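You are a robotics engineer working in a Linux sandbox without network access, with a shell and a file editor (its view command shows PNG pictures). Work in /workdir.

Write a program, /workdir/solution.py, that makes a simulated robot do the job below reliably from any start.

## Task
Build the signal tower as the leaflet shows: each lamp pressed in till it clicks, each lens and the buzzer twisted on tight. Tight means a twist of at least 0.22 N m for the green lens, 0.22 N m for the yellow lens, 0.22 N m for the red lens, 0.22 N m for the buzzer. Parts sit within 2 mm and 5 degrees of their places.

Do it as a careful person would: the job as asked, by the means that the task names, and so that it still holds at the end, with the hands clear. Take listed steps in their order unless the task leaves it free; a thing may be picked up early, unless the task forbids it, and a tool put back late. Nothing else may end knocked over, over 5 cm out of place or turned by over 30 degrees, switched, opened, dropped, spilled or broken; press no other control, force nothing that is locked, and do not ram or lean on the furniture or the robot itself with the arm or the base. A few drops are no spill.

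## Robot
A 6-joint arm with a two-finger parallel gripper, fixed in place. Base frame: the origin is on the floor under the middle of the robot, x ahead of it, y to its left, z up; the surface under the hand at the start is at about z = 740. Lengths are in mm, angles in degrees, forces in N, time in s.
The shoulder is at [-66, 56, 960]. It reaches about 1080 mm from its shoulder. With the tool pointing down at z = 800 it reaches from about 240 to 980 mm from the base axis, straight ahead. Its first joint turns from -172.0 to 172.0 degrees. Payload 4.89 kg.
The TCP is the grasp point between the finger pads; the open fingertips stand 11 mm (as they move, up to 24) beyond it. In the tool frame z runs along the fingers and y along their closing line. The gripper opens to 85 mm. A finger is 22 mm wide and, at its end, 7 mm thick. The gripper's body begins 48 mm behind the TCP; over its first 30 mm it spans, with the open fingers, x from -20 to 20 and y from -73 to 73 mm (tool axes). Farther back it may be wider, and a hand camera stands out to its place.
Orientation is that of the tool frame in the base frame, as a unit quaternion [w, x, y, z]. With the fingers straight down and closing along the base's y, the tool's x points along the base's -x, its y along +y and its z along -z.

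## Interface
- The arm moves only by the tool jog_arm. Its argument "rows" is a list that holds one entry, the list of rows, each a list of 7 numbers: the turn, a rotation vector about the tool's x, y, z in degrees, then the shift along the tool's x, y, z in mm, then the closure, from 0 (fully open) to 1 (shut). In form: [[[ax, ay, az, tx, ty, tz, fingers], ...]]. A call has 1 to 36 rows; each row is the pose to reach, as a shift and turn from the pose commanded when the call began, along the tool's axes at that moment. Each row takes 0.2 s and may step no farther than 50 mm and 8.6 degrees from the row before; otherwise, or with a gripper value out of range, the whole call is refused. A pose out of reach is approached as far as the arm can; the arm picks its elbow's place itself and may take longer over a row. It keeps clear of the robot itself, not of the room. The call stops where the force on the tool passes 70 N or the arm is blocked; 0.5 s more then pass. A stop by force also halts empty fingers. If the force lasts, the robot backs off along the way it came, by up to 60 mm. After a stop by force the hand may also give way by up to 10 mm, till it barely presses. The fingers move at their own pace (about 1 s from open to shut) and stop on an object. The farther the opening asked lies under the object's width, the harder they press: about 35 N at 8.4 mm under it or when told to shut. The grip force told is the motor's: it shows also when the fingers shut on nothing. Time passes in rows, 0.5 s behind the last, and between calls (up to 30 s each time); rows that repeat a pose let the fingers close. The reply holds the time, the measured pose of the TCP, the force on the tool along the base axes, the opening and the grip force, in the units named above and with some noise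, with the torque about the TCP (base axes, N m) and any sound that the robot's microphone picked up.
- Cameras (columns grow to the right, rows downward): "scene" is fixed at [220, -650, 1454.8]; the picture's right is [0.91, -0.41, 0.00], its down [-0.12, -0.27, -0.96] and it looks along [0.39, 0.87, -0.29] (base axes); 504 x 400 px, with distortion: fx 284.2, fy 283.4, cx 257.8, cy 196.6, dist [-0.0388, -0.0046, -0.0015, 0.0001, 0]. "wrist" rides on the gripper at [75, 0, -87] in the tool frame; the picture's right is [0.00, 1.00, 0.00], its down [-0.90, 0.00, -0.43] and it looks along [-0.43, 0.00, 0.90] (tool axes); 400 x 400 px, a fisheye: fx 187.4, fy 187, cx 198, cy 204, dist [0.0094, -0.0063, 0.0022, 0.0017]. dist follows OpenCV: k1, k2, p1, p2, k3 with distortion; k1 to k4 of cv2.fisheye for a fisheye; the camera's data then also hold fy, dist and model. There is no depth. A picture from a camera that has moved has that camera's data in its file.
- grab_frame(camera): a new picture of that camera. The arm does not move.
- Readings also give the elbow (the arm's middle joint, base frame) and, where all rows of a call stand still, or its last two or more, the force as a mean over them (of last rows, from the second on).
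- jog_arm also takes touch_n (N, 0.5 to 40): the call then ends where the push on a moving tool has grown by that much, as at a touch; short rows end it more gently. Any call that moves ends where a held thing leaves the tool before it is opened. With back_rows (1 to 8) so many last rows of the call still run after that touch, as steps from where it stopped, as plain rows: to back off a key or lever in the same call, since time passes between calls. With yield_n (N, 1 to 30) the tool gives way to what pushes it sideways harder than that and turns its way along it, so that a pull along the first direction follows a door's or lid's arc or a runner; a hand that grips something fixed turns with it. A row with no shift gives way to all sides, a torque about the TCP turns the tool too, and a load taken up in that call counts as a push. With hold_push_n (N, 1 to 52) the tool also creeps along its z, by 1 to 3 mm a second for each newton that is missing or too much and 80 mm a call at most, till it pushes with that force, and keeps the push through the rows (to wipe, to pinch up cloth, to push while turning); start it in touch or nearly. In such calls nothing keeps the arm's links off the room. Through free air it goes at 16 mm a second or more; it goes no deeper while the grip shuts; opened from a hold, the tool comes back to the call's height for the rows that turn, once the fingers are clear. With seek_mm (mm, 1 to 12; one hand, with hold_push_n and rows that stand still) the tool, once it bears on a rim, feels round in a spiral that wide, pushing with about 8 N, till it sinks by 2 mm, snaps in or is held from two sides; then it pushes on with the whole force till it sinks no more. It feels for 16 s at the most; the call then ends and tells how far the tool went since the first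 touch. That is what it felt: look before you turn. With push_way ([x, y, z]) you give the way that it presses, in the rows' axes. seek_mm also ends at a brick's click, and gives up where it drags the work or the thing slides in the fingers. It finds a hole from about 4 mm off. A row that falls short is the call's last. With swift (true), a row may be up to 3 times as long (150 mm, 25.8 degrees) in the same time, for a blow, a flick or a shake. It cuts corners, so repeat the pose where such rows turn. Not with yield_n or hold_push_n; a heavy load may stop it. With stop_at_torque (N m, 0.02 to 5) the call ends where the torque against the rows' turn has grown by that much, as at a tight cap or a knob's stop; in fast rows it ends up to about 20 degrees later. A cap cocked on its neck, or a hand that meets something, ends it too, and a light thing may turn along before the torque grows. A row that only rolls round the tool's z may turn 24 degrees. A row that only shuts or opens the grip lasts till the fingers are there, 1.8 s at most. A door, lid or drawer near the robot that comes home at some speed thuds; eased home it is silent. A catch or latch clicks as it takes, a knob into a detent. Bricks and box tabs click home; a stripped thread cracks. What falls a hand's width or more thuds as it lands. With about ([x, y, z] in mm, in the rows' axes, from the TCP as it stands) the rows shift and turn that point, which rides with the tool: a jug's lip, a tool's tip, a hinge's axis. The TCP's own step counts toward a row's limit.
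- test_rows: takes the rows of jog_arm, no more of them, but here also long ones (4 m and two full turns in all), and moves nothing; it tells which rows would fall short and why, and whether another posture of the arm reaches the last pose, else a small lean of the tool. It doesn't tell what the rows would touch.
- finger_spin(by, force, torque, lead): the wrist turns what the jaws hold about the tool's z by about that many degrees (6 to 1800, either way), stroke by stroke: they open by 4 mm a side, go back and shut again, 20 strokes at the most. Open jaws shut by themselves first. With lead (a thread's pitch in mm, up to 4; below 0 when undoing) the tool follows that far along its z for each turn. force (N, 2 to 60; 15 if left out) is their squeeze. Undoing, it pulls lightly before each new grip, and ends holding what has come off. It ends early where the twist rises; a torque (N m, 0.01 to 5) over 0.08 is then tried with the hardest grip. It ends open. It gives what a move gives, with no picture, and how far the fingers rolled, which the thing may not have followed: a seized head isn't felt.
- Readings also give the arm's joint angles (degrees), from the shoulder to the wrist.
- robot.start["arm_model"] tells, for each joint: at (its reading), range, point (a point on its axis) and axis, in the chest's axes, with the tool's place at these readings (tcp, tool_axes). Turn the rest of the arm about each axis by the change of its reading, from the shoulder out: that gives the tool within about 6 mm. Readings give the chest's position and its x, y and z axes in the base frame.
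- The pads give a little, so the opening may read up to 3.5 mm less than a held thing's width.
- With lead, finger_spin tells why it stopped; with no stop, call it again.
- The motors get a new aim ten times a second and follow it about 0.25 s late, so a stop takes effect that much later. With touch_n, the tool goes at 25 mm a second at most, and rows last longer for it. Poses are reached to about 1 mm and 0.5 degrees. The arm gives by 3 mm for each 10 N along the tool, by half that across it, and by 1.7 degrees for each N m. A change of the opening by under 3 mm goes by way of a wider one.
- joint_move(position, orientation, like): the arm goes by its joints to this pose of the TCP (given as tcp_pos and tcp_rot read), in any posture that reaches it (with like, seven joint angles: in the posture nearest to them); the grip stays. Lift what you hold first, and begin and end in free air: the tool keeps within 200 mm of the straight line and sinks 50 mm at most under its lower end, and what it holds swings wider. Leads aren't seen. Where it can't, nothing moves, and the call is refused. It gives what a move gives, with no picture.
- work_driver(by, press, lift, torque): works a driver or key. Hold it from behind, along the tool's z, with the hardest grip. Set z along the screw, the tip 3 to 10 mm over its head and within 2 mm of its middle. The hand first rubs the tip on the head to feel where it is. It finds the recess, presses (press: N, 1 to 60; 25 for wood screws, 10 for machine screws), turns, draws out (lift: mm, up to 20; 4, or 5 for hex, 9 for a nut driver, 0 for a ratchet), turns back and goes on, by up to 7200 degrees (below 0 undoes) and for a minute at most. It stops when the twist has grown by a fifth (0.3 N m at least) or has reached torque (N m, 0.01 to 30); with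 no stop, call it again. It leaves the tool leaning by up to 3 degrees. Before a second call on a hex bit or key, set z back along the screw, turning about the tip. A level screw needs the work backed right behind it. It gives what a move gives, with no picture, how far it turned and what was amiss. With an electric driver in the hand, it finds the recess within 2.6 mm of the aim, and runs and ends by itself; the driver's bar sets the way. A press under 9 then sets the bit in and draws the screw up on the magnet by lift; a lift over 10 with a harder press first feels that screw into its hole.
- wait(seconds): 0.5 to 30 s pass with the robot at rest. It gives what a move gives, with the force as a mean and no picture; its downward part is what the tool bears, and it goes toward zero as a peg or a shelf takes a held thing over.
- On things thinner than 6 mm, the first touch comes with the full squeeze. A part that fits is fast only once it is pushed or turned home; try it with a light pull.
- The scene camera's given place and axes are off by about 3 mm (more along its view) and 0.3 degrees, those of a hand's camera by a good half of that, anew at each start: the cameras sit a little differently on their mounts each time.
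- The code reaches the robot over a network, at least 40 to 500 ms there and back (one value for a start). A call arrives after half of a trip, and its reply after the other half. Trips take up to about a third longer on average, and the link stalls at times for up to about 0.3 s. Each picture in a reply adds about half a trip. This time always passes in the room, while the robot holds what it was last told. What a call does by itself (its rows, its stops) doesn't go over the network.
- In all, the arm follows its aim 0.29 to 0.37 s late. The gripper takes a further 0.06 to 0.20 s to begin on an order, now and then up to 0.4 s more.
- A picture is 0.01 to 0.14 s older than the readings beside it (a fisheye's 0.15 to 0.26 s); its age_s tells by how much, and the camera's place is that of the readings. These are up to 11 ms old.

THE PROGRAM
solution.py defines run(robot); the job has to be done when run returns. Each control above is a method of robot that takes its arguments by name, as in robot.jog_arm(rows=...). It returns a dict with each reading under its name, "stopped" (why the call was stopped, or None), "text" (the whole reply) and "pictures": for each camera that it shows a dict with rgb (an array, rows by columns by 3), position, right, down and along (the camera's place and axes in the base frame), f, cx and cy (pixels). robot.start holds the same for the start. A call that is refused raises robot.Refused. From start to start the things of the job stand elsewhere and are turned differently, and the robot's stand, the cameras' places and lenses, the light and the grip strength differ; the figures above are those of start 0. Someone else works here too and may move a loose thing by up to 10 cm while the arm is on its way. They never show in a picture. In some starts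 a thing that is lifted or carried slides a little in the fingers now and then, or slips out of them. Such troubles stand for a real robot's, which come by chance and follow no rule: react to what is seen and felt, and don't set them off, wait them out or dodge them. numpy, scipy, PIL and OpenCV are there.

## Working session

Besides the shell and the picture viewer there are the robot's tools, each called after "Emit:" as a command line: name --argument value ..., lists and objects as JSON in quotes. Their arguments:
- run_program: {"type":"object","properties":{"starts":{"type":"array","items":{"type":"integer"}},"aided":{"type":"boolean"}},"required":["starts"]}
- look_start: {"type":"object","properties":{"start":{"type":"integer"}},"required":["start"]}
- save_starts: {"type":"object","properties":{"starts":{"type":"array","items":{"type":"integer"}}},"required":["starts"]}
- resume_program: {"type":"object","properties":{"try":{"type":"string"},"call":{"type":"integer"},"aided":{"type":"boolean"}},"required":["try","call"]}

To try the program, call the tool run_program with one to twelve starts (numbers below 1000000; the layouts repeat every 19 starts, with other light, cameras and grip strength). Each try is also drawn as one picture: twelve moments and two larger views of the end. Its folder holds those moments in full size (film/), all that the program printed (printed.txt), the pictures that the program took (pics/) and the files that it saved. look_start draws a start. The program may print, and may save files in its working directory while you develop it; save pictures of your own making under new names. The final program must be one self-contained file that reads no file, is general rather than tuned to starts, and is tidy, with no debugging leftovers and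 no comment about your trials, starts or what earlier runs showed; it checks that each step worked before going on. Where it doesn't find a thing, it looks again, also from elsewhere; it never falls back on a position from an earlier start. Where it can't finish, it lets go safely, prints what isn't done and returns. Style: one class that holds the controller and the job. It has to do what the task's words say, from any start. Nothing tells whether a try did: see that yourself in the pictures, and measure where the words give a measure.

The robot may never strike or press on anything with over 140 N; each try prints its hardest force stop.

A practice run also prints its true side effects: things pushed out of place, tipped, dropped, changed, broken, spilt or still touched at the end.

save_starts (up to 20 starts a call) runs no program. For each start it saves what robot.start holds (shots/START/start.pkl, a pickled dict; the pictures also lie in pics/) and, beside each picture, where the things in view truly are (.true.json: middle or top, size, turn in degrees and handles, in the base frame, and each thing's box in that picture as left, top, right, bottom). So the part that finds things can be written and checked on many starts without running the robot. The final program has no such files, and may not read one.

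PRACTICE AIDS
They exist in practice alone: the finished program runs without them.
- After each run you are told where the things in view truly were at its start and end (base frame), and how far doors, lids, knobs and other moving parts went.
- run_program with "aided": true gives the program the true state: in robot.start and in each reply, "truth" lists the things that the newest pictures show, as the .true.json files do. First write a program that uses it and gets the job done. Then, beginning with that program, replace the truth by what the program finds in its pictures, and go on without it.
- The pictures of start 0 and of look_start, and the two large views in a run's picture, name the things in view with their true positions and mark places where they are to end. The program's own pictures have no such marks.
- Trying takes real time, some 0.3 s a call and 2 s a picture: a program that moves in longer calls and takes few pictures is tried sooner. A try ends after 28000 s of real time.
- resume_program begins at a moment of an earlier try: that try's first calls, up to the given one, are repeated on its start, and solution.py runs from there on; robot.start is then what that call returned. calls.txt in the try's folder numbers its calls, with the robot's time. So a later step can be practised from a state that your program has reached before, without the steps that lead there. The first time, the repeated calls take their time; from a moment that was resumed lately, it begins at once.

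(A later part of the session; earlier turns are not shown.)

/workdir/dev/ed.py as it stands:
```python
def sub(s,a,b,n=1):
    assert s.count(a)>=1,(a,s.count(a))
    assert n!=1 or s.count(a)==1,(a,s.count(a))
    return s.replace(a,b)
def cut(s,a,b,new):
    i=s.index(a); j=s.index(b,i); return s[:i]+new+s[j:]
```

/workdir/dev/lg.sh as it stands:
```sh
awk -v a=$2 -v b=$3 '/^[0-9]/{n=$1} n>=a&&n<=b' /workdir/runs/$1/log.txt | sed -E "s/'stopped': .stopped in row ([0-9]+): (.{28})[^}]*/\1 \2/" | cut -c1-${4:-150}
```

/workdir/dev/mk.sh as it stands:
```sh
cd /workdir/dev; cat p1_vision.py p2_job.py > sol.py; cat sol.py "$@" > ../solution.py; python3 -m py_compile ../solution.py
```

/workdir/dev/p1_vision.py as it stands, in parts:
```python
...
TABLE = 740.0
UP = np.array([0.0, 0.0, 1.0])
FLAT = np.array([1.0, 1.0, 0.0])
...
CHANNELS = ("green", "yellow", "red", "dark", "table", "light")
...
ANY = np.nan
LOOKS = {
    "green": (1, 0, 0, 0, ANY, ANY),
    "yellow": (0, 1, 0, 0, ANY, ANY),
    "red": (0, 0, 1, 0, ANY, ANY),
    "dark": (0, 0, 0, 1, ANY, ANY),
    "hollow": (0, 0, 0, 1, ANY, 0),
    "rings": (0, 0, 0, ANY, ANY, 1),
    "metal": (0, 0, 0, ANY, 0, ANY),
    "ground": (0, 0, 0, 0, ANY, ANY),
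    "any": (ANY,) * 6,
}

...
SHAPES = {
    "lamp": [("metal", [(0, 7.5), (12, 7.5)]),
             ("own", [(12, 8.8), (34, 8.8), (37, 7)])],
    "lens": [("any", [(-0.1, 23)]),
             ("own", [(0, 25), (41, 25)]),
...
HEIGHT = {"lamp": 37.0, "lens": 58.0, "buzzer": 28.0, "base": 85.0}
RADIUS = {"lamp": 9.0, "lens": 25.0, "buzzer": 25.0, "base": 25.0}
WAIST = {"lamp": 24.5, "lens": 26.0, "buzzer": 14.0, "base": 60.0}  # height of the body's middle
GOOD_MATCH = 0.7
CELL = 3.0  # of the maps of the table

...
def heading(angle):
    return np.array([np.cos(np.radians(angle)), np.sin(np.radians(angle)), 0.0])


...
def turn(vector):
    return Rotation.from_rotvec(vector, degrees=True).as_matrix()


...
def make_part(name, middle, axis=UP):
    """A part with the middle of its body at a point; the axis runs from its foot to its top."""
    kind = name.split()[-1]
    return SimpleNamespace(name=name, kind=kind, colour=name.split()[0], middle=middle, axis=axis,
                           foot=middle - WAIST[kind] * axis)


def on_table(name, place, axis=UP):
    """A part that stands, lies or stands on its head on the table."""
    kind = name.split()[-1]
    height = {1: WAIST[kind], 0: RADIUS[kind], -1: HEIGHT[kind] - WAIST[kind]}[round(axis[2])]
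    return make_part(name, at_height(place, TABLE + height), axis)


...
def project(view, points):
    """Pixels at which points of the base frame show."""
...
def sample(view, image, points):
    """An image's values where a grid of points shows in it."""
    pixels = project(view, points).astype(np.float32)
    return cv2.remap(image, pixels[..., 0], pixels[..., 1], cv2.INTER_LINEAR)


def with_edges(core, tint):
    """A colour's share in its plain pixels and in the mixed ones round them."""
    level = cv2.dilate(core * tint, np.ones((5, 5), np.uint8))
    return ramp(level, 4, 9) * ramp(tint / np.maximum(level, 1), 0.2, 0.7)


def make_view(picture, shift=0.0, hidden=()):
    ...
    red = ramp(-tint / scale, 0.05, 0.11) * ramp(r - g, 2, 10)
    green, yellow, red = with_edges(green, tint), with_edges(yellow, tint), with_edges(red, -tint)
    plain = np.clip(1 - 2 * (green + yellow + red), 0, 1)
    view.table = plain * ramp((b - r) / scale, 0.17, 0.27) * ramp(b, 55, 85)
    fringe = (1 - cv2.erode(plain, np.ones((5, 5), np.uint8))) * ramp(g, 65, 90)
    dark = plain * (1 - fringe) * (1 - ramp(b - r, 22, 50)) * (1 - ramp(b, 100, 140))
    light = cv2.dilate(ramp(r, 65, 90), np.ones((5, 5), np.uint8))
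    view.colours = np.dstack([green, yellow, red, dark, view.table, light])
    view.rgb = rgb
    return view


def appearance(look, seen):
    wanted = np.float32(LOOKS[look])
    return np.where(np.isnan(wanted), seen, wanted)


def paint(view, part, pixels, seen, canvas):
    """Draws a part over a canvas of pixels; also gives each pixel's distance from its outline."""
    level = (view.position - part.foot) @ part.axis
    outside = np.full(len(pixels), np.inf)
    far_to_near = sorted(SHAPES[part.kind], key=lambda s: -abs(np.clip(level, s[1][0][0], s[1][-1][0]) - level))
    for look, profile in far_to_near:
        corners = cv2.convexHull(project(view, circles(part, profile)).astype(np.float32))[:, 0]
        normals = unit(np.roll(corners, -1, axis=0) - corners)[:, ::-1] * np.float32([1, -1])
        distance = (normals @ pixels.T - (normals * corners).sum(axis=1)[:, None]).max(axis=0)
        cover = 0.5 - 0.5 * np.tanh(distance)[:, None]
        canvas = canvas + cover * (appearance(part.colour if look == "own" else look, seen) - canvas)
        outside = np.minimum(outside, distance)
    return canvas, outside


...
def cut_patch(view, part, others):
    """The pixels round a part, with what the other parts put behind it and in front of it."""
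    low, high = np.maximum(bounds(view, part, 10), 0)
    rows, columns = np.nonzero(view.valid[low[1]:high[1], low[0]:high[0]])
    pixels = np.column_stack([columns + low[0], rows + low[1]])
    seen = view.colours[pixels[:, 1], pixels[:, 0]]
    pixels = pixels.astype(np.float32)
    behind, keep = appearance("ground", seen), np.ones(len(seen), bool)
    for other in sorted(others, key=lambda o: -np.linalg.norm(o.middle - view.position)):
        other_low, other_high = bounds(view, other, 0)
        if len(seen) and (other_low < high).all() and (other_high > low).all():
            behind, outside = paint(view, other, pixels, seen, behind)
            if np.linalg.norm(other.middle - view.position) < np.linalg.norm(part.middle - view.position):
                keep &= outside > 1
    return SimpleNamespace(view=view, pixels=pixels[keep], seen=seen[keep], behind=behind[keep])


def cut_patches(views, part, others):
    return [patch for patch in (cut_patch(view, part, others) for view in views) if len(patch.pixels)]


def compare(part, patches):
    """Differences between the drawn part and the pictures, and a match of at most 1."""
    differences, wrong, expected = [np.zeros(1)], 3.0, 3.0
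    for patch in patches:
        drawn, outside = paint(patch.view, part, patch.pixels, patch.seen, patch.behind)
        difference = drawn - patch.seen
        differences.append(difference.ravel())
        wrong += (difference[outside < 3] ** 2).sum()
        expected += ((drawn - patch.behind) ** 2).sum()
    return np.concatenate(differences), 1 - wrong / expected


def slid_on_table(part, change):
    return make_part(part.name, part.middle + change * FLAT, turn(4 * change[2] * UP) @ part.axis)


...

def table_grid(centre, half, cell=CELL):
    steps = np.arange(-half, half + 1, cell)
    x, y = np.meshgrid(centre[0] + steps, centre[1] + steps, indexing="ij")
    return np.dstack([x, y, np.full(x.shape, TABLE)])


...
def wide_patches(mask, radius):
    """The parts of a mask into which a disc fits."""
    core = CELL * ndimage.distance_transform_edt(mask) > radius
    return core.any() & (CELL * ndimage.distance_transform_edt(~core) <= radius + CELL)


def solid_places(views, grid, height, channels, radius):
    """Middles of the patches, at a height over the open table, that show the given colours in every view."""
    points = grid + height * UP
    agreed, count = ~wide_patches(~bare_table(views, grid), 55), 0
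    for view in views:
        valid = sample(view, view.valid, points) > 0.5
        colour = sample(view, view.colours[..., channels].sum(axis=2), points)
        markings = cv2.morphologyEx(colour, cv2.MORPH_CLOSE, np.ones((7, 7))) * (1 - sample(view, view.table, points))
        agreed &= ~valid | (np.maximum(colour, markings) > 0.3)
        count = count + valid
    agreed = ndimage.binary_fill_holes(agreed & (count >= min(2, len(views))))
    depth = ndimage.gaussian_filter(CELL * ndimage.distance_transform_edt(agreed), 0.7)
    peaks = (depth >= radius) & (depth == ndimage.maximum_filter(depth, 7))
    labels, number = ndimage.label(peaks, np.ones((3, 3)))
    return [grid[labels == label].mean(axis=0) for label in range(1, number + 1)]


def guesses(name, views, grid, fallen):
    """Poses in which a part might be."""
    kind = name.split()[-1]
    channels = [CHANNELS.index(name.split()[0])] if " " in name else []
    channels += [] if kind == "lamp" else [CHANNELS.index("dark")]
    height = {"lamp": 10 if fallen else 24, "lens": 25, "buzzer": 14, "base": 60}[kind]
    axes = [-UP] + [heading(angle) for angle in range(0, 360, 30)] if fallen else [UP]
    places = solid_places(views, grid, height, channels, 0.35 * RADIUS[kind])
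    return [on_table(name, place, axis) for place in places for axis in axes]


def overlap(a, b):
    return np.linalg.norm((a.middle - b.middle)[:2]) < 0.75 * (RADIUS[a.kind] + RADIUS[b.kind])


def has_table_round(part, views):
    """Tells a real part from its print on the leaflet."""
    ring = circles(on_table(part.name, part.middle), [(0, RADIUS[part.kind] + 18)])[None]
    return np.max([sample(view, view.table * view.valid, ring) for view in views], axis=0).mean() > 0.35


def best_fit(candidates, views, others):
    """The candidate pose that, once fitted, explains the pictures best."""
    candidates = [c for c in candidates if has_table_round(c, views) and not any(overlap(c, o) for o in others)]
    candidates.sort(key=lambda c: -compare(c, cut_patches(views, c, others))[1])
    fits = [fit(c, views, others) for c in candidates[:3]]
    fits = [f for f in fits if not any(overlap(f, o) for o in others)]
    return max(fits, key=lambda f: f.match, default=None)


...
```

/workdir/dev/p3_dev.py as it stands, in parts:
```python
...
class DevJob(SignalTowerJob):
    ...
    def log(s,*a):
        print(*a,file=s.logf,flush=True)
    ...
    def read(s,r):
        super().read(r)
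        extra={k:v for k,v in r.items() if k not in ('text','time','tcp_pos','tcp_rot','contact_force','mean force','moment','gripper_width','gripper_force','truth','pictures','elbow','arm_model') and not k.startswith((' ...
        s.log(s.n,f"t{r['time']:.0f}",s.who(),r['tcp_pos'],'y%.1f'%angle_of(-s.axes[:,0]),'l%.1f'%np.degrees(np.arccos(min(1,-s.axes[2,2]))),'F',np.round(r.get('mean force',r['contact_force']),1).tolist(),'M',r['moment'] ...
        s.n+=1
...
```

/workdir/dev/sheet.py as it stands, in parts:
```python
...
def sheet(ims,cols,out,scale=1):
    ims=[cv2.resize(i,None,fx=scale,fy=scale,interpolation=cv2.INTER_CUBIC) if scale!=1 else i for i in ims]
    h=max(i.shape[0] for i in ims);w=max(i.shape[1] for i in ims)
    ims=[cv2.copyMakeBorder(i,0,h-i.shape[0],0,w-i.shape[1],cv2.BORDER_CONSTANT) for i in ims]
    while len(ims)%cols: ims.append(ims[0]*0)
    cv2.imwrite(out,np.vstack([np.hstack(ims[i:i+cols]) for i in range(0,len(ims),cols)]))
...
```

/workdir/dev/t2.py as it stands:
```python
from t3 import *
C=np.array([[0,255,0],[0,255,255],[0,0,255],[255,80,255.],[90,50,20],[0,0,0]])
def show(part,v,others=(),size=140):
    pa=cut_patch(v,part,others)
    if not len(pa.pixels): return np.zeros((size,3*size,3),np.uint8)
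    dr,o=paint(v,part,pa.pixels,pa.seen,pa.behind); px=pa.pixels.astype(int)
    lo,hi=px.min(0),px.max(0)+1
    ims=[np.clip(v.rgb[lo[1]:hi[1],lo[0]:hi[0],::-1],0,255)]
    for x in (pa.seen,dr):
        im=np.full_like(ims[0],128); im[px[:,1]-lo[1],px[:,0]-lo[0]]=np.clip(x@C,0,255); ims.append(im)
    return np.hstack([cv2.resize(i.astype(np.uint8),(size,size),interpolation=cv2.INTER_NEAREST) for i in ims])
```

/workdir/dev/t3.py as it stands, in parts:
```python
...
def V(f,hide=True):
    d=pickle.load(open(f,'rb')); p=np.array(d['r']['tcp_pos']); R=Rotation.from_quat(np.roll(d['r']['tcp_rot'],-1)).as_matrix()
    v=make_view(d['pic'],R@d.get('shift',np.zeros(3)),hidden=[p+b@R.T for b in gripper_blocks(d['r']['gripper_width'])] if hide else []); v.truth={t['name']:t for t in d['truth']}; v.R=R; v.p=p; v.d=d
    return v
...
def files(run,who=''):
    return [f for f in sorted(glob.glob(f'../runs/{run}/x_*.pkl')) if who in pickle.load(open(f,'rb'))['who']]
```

View /workdir/view/a.png

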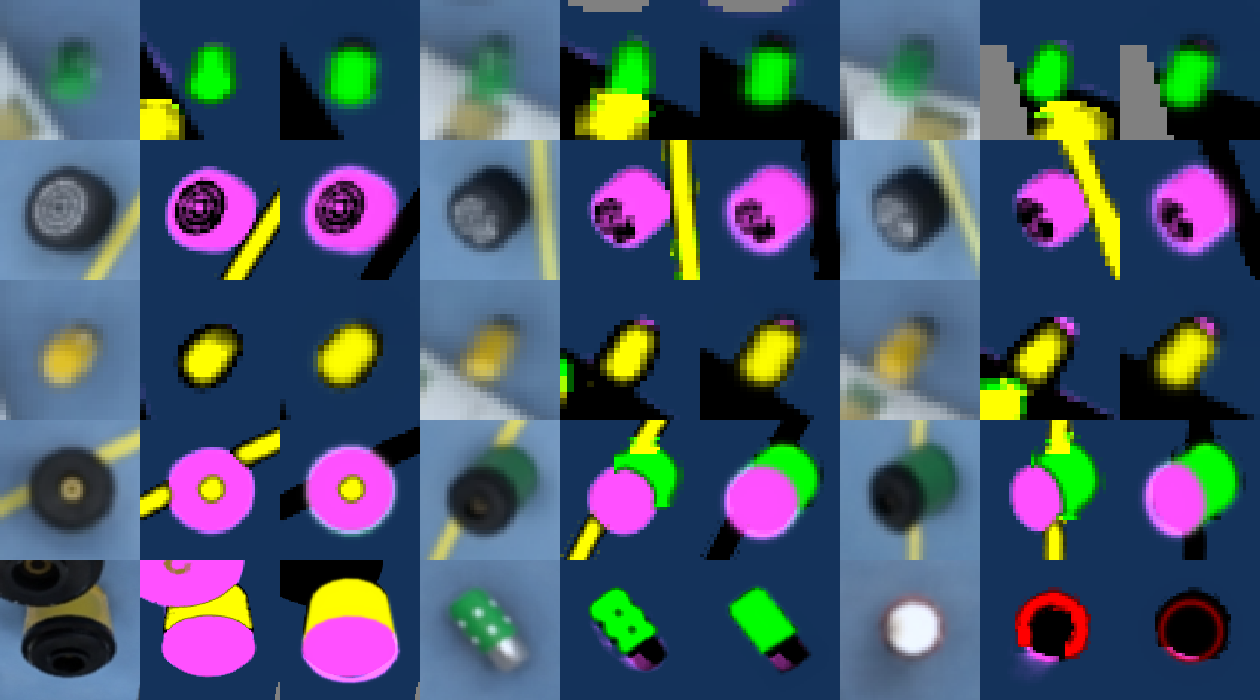

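```bash
cd /workdir/dev; python3 - <<'E'
from ed import *
s=open('p1_vision.py').read()
s=sub(s,'''    "metal": (0, 0, 0, ANY, 0, ANY),
    "ground": (0, 0, 0, 0, ANY, ANY),
''','''    "metal": (ANY, ANY, ANY, ANY, 0, ANY),
    "contact": (0, 0, 0, ANY, 0, ANY),
''')
s=sub(s,'''    "lamp": [("metal", [(0, 7.5), (12, 7.5)]),
''','''    "lamp": [("contact", [(-0.1, 5)]),
             ("metal", [(0, 7.5), (12, 7.5)]),
''')
s=sub(s,'''def appearance(look, seen):
    wanted = np.float32(LOOKS[look])
    return np.where(np.isnan(wanted), seen, wanted)


''','''def own_channels(name):
    """The colours in which a part stands out."""
    return [CHANNELS.index(colour) for colour in name.split()[:-1] + ["dark"] * ("lamp" not in name)]


''')
s=sub(s,'''        canvas = canvas + cover * (appearance(part.colour if look == "own" else look, seen) - canvas)
''','''        wanted = np.float32(LOOKS[part.colour if look == "own" else look])
        canvas = canvas + cover * (np.where(np.isnan(wanted), seen, wanted) - canvas)
''')
s=sub(s,'''    behind, keep = appearance("ground", seen), np.ones(len(seen), bool)
''','''    behind, keep = seen.copy(), np.ones(len(seen), bool)
    behind[:, own_channels(part.name)] = 0
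''')
s=cut(s,'def compare','def slid_on_table','''def differences(part, patches):
    """By how much the drawn part and the pictures differ, pixel by pixel."""
    return np.concatenate([[0]] + [(paint(p.view, part, p.pixels, p.seen, p.behind)[0] - p.seen).ravel() for p in patches])


def match(part, views, others):
    """1 if the pictures show a part just as it is drawn, 0 if they show bare table there."""
    wrong = wrong_if_absent = 3.0
    for patch in cut_patches(views, part, others):
        drawn, outside = paint(patch.view, part, patch.pixels, patch.seen, patch.behind)
        wrong += ((drawn - patch.seen)[outside < 3] ** 2).sum()
        bare = patch.behind.copy()
        bare[:, CHANNELS.index("table")] = 1
        wrong_if_absent += ((paint(patch.view, part, patch.pixels, bare, bare)[0] - bare) ** 2).sum()
    return 1 - wrong / wrong_if_absent


''')
s=cut(s,'def slid_on_table','def table_grid','''def slid(part, change):
    """A part shifted along x and y and turned about the vertical."""
    return make_part(part.name, part.middle + change * FLAT, turn(4 * change[2] * UP) @ part.axis)


def fit(part, views, others):
    """Slides a part till its drawing agrees with the pictures."""
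    patches = cut_patches(views, part, others)
    for _ in range(16):
        difference = differences(part, patches)
        slopes = np.array([differences(slid(part, 0.2 * e), patches) - difference for e in np.eye(3)]) / 0.2
        step = np.clip(-np.linalg.solve(slopes @ slopes.T + 0.05 * np.eye(3), slopes @ difference), -4, 4)
        part = slid(part, step)
        if np.abs(step).max() < 0.03:
            break
    part.match = match(part, views, others)
    return part


''')
s=cut(s,'    channels = [CHANNELS.index(name','    height = {"lamp": 10','')
s=sub(s,'solid_places(views, grid, height, channels, 0.35','solid_places(views, grid, height, own_channels(name), 0.35')
s=sub(s,'-compare(c, cut_patches(views, c, others))[1])','-match(c, views, others))')
open('p1_vision.py','w').write(s)
E
sh mk.sh p3_dev.py;  OMP_NUM_THREADS=1 python3 t5.py 017_start[13489] 018 | grep -v " 039\| 027"; python3 - <<'E'
from t2 import *
for f in files('018_start6','look_down_on')[-7:]+files('017_start3','look_down_on')[:1]+files('016_start2','look_down_on'):
    v=V(f); p=min(v.d['others'],key=lambda p:np.linalg.norm((p.middle-v.position)[:2])); oth=[o for o in v.d['others'] if o is not p]
    q=fit(p,[v],oth); print(p.name,q.axis.round(2),round(q.match,2),(q.foot+q.axis*HEIGHT[q.kind]/2-v.truth[q.name]['centre']).round(1),'flipped %.2f'%fit(on_table(p.name,p.middle,-p.axis),[v],oth).match)
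import re
d=[]
for f in glob.glob('../runs/017*/log.txt'):
    L=open(f).read().split('\n')
    for i,l in enumerate(L):
        if l.startswith('  FIT') and 'check_in' in L[i-1] and 'start3' not in f: d.append((float(re.search(r' l(\d+\.\d)',L[i-2])[1])>5,'pick' in L[i-1],float(re.search(r' d (\S+)',l)[1]),float(re.search(r' m (\S+)',l)[1])))
d=np.array(d)
for a,b in [(0,0),(0,1),(1,1)]: x=d[(d[:,0]==a)&(d[:,1]==b)]; print(a,b,len(x),np.percentile(x[:,2],[50,90,100]),np.percentile(x[:,3],[0,10,50]))
E
sh lg.sh 017_start0 120 123 260; sh lg.sh 017_start9 112 113 260
```

```text
017_start1 006 7.2s 0.89/0.72 0.89/0.39 0.82/0.73 0.88/0.47 0.91/0.68 0.91/0.44 0.95/0.61 0.96
017_start15 012 8.2s 0.86/0.64 0.84/0.16 0.80/0.74 0.85/0.14 0.92/0.79 0.81/0.55 0.93/0.63 0.96
017_start3 007 9.3s 0.87/0.70 0.87/0.31 0.81/0.81 0.82/-0.08 0.92/0.79 0.85/0.36 0.89/0.66 0.92
017_start4 007 9.1s 0.89/0.69 0.85/0.26 0.80/0.78 0.79/0.32 0.91/0.86 0.88/0.24 0.86/0.61 0.95
017_start8 006 8.0s 0.84/0.69 0.88/0.21 0.85/0.78 0.88/0.46 0.91/0.70 0.91/0.20 0.91/0.60 0.97
017_start9 006 8.8s 0.78/0.74 0.88/0.38 0.87/0.68 0.87/0.43 0.95/0.75 0.90/0.08 0.95/0.66 0.95
017_start9 047 7.3s 0.88/0.69 0.86/0.36 0.86/0.71 0.88/0.32 0.94/0.78 0.89/0.00 0.94/0.64
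017_start9 123 5.1s 0.88/0.04 0.84/0.70 0.90/-0.04 0.94/0.77 0.90/-0.04 0.93/0.62
018_start2 006 6.9s 0.86/0.64 0.91/0.31 0.80/0.68 0.89/0.44 0.90/0.82 0.89/0.20 0.95/0.59 0.98
018_start2 103 8.2s 0.89 0.85 0.87 MISSING:yellow lens 0.91 0.90 0.92
018_start6 006 8.2s 0.85/0.69 0.89/0.38 0.83/0.60 0.89/0.31 0.88/0.66 0.87/0.58 0.96/0.54 0.98
018_start6 109 7.5s 0.91/0.78(90) 0.93/0.68(90) 0.87/0.74(90) 0.85/-0.04(180) 0.91/0.58(180) MISSING:red lens 0.96/0.58
018_start8 006 7.5s 0.84/0.69 0.88/0.21 0.85/0.78 0.88/0.46 0.91/0.70 0.91/0.20 0.91/0.60 0.97
018_start8 102 9.8s 0.87/0.73(90) 0.93/0.70(90) MISSING:yellow lamp 0.91/0.63(90) 0.80/0.86(90) 0.89/0.43 0.90/0.60
green lamp [-0.29 -0.96  0.  ] 0.96 [-0.5  1.1  0. ] flipped 0.72
green lens [-1.   -0.05  0.  ] 0.94 [-1.2  1.6  0. ] flipped 0.75
yellow lamp [-0.82 -0.58  0.  ] 0.92 [-0.3  1.   0. ] flipped 0.71
yellow lens [ 0.  0. -1.] 0.79 [0.5 1.3 0. ] flipped 0.06
red lamp [ 0.  0. -1.] 0.79 [-0.5  1.   0.5] flipped 0.36
red lens [0.89 0.45 0.  ] 0.92 [0.7 1.3 0. ] flipped 0.56
buzzer [0. 0. 1.] 0.95 [-0.2  0.7  0. ] flipped 0.56
yellow lamp [ 0.  0. -1.] 0.59 [-0.9 -0.4  0.5] flipped 0.93
green lamp [0. 0. 1.] 0.99 [-1.2  0.9  0.5] flipped 0.59
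green lens [0. 0. 1.] 0.98 [-0.4  1.   0. ] flipped -0.26
yellow lamp [0. 0. 1.] 0.97 [-0.7  0.8  0.5] flipped 0.60
yellow lens [0. 0. 1.] 0.98 [-0.   0.5  0. ] flipped -0.28
red lamp [0. 0. 1.] 0.99 [-0.8  0.4  0.5] flipped 0.57
red lens [0. 0. 1.] 0.99 [-0.7  0.9  0. ] flipped -0.20
buzzer [0. 0. 1.] 0.97 [-0.4  0.1  0. ] flipped 0.57
0 0 61 [0.9 2.  3.5] [0.81 0.86 0.92]
0 1 130 [1.05 2.41 3.3 ] [0.78  0.89  0.955]
1 1 20 [0.8  1.42 1.7 ] [0.69  0.916 0.95 ]
120 t212 settle<twist_on [365.6, 678.6, 918.3] y86.1 l0.4 F [0.4, 0.1, -0.8] M -0.03 w 50.2 33.8 
121 t215 twist_on [365.2, 678.7, 910.7] y86.0 l0.4 F [0.2, -0.5, 0.3] M -0.02 w 50.2 34.4 {11 the force on the tool change}
122 t220 twist_on [365.2, 678.5, 910.7] y86.1 l0.1 F [1.8, -1.5, 7.3] M -0.05 w 50.2 34.3 {5 it sank and bears again, or }
123 t222 back_off [365.5, 678.5, 922.2] y86.1 l0.3 F [0.0, 0.0, -0.4] M 0.01 w 50.2 34.1 
112 t231 twist_on [677.5, 534.4, 866.1] y60.9 l0.1 F [-2.2, 1.6, 0.2] M -0.02 w 49.9 34.2 {6 the force on the tool change}
113 t237 twist_on [677.3, 534.3, 866.1] y60.8 l0.5 F [-3.0, 0.7, 7.0] M 0.04 w 49.9 34.0 {5 it sank and bears again, or }
```

```bash
cd /workdir/dev; python3 - <<'E'
from ed import *
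s=open('p1_vision.py').read()
s=sub(s,'''    "metal": (ANY, ANY, ANY, ANY, 0, ANY),
''','')
s=sub(s,'''    "any": (ANY,) * 6,
''','''    "any": (ANY, ANY, ANY, ANY, 0, ANY),
''')
s=sub(s,'("metal", [','("any", [')
open('p1_vision.py','w').write(s)
E
sh mk.sh p3_dev.py;  OMP_NUM_THREADS=1 python3 t5.py 017_start{15,4,7} 018_start6; python3 - <<'E'
from t2 import *
ims=[]
for run,n in [('018_start8','yellow lamp'),('018_start8','red lamp')]:
    vs=[V(f) for f in files(run,'survey')[3:6]]; T={}
    for v in vs: T.update(v.truth)
    oth=[on_table('buzzer',T['buzzer']['centre'])]
    p=best_fit([on_table(n,T[n]['centre'],heading(a)) for a in range(0,360,30)],vs,oth); print(run,n,p.match,p.middle-T[n]['centre'],has_table_round(p,vs)); ims+=[show(p,v,oth) for v in vs]
    print([g.middle.round() for g in guesses(n,vs,table_grid(p.middle,400),True)[::13]])
ims+=[v.d['pic']['rgb'][:,:,::-1][60:200] for v in vs]
sheet(ims,3,'../view/a.png')
E
```

```text
017_start15 012 7.9s 0.86/0.64 0.86/0.63 0.80/0.74 0.87/0.62 0.92/0.79 0.83/0.71 0.93/0.63 0.97
017_start4 007 8.9s 0.89/0.69 0.87/0.66 0.80/0.78 0.81/0.66 0.91/0.86 0.89/0.61 0.86/0.61 0.95
017_start7 006 7.1s 0.86/0.78 0.91/0.64 0.84/0.70 0.92/0.65 0.88/0.83 0.89/0.78 0.92/0.59 0.97
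017_start7 149 2.2s 0.95/0.16(180) 0.94/0.63
017_start7 170 2.2s 0.94/0.12(180) 0.94/0.62
018_start6 006 6.5s 0.85/0.69 0.91/0.73 0.83/0.60 0.91/0.69 0.88/0.66 0.88/0.75 0.96/0.54 0.98
018_start6 109 7.9s 0.91/0.78(90) 0.92/0.72(90) 0.87/0.74(90) 0.94/0.09(180) 0.91/0.58(180) MISSING:red lens 0.96/0.58
018_start8 yellow lamp 0.6549319 [  2.6725203  -10.91314905   0.        ] True
[array([437., 647., 752.]), array([534., 259., 752.]), array([590., 323., 752.]), array([659., 380., 752.]), array([694., 417., 752.])]
018_start8 red lamp 0.8574201 [-4.11867927 -2.63553707  0.        ] True
[array([348., 337., 752.]), array([633., 355., 752.])]
```

View /workdir/view/a.png

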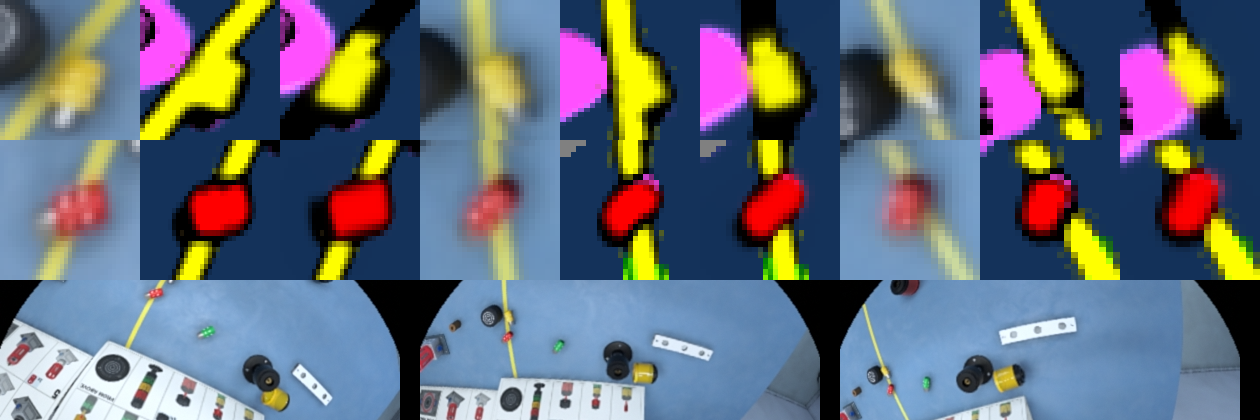

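```bash
cd /workdir/dev; python3 - <<'E'
from ed import *
s=open('p1_vision.py').read()
i=s.index('def table_grid'); j=s.index('def solid_places'); maps=s[i:j]; s=s[:i]+s[j:]
s=sub(s,'def with_edges',maps+'''def find_tape(view, yellow):
    """The pixels along the yellow tape lines on the table."""
    grid = table_grid(view.position, 480)
    marked = sample(view, yellow * view.valid, grid) > 0.5
    labels, _ = ndimage.label(marked & ~wide_patches(marked, 13), np.ones((3, 3)))
    tape = np.zeros(yellow.shape, np.uint8)
    for label, box in enumerate(ndimage.find_objects(labels), 1):
        if CELL * np.hypot(*labels[box].shape) > 140:
            dx, dy, x, y = cv2.fitLine(np.float32(grid[labels == label][:, :2]), cv2.DIST_L1, 0, 0.01, 0.01)[:, 0]
            line = [x, y, TABLE] + np.arange(-500, 501, 20)[:, None] * [dx, dy, 0]
            across = TAPE_WIDTH / 2 * np.array([-dy, dx, 0])
            cv2.fillPoly(tape, [project(view, np.r_[line + across, line[::-1] - across]).round().astype(np.int32)], 1)
    return cv2.dilate(tape, np.ones((3, 3), np.uint8))


def with_edges''')
s=sub(s,'''    view.rgb = rgb
''','''    view.tape = find_tape(view, yellow)
    view.rgb = rgb
''')
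s=sub(s,'''    pixels = pixels.astype(np.float32)
    behind, keep = seen.copy(), np.ones(len(seen), bool)
    behind[:, own_channels(part.name)] = 0
''','''    behind, keep = seen.copy(), np.ones(len(seen), bool)
    for channel in own_channels(part.name):
        behind[:, channel] *= view.tape[pixels[:, 1], pixels[:, 0]] * (CHANNELS[channel] == "yellow")
    pixels = pixels.astype(np.float32)
''')
s=sub(s,'GOOD_MATCH = 0.7\n','TAPE_WIDTH = 12.0\nGOOD_MATCH = 0.7\n')
s=sub(s,'''    return core.any() & (CELL''','''    return core.any() & (CELL''')
s=cut(s,'def guesses','def overlap','''def fallen_poses(name, place):
    return [on_table(name, place, axis) for axis in [-UP] + [heading(angle) for angle in range(0, 360, 30)]]


def guesses(name, views, grid, fallen):
    """Poses in which a part might be."""
    kind = name.split()[-1]
    height = {"lamp": 10 if fallen else 24, "lens": 25, "buzzer": 14, "base": 60}[kind]
    places = solid_places(views, grid, height, own_channels(name), 0.35 * RADIUS[kind])
    return [pose for place in places for pose in (fallen_poses(name, place) if fallen else [on_table(name, place)])]


''')
open('p1_vision.py','w').write(s)
E
sh mk.sh p3_dev.py;  OMP_NUM_THREADS=1 python3 t5.py 017_start4 018_start8; python3 - <<'E'
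from t2 import *
import time
ims=[]
for f in files('018_start8','survey')[3:6]+files('018_start8','look_down')[-1:]+files('017_start4','look_down')[3:4]+files('017_start4','check_in')[7:9]+files('017_start4','check_in')[13:14]:
    t=time.time(); v=V(f); print(round(time.time()-t,2),end=' '); im=v.d['pic']['rgb'][:,:,::-1].copy(); im[(v.tape>0)&(v.colours[...,1]<.5)]=(255,0,255); im[(v.tape==0)&(v.colours[...,1]>.5)]=(0,0,255); ims.append(im[:280,40:360])
sheet(ims,4,'../view/a.png')
E
```

```text
017_start4 007 8.3s 0.89/0.69 0.87/0.66 0.80/0.78 0.81/0.66 0.91/0.86 0.89/0.61 0.86/0.61 0.95
018_start8 006 7.8s 0.84/0.69 0.90/0.62 0.85/0.78 0.89/0.66 0.91/0.70 0.92/0.66 0.91/0.60 0.97
018_start8 102 8.6s 0.87/0.73(90) 0.92/0.77(90) 0.78/0.77!err16(90) 0.92/0.78(90) 0.80/0.86(90) 0.91/0.75 0.90/0.60
0.04 0.04 0.04 0.03 0.03 0.03 0.04 0.04 
```

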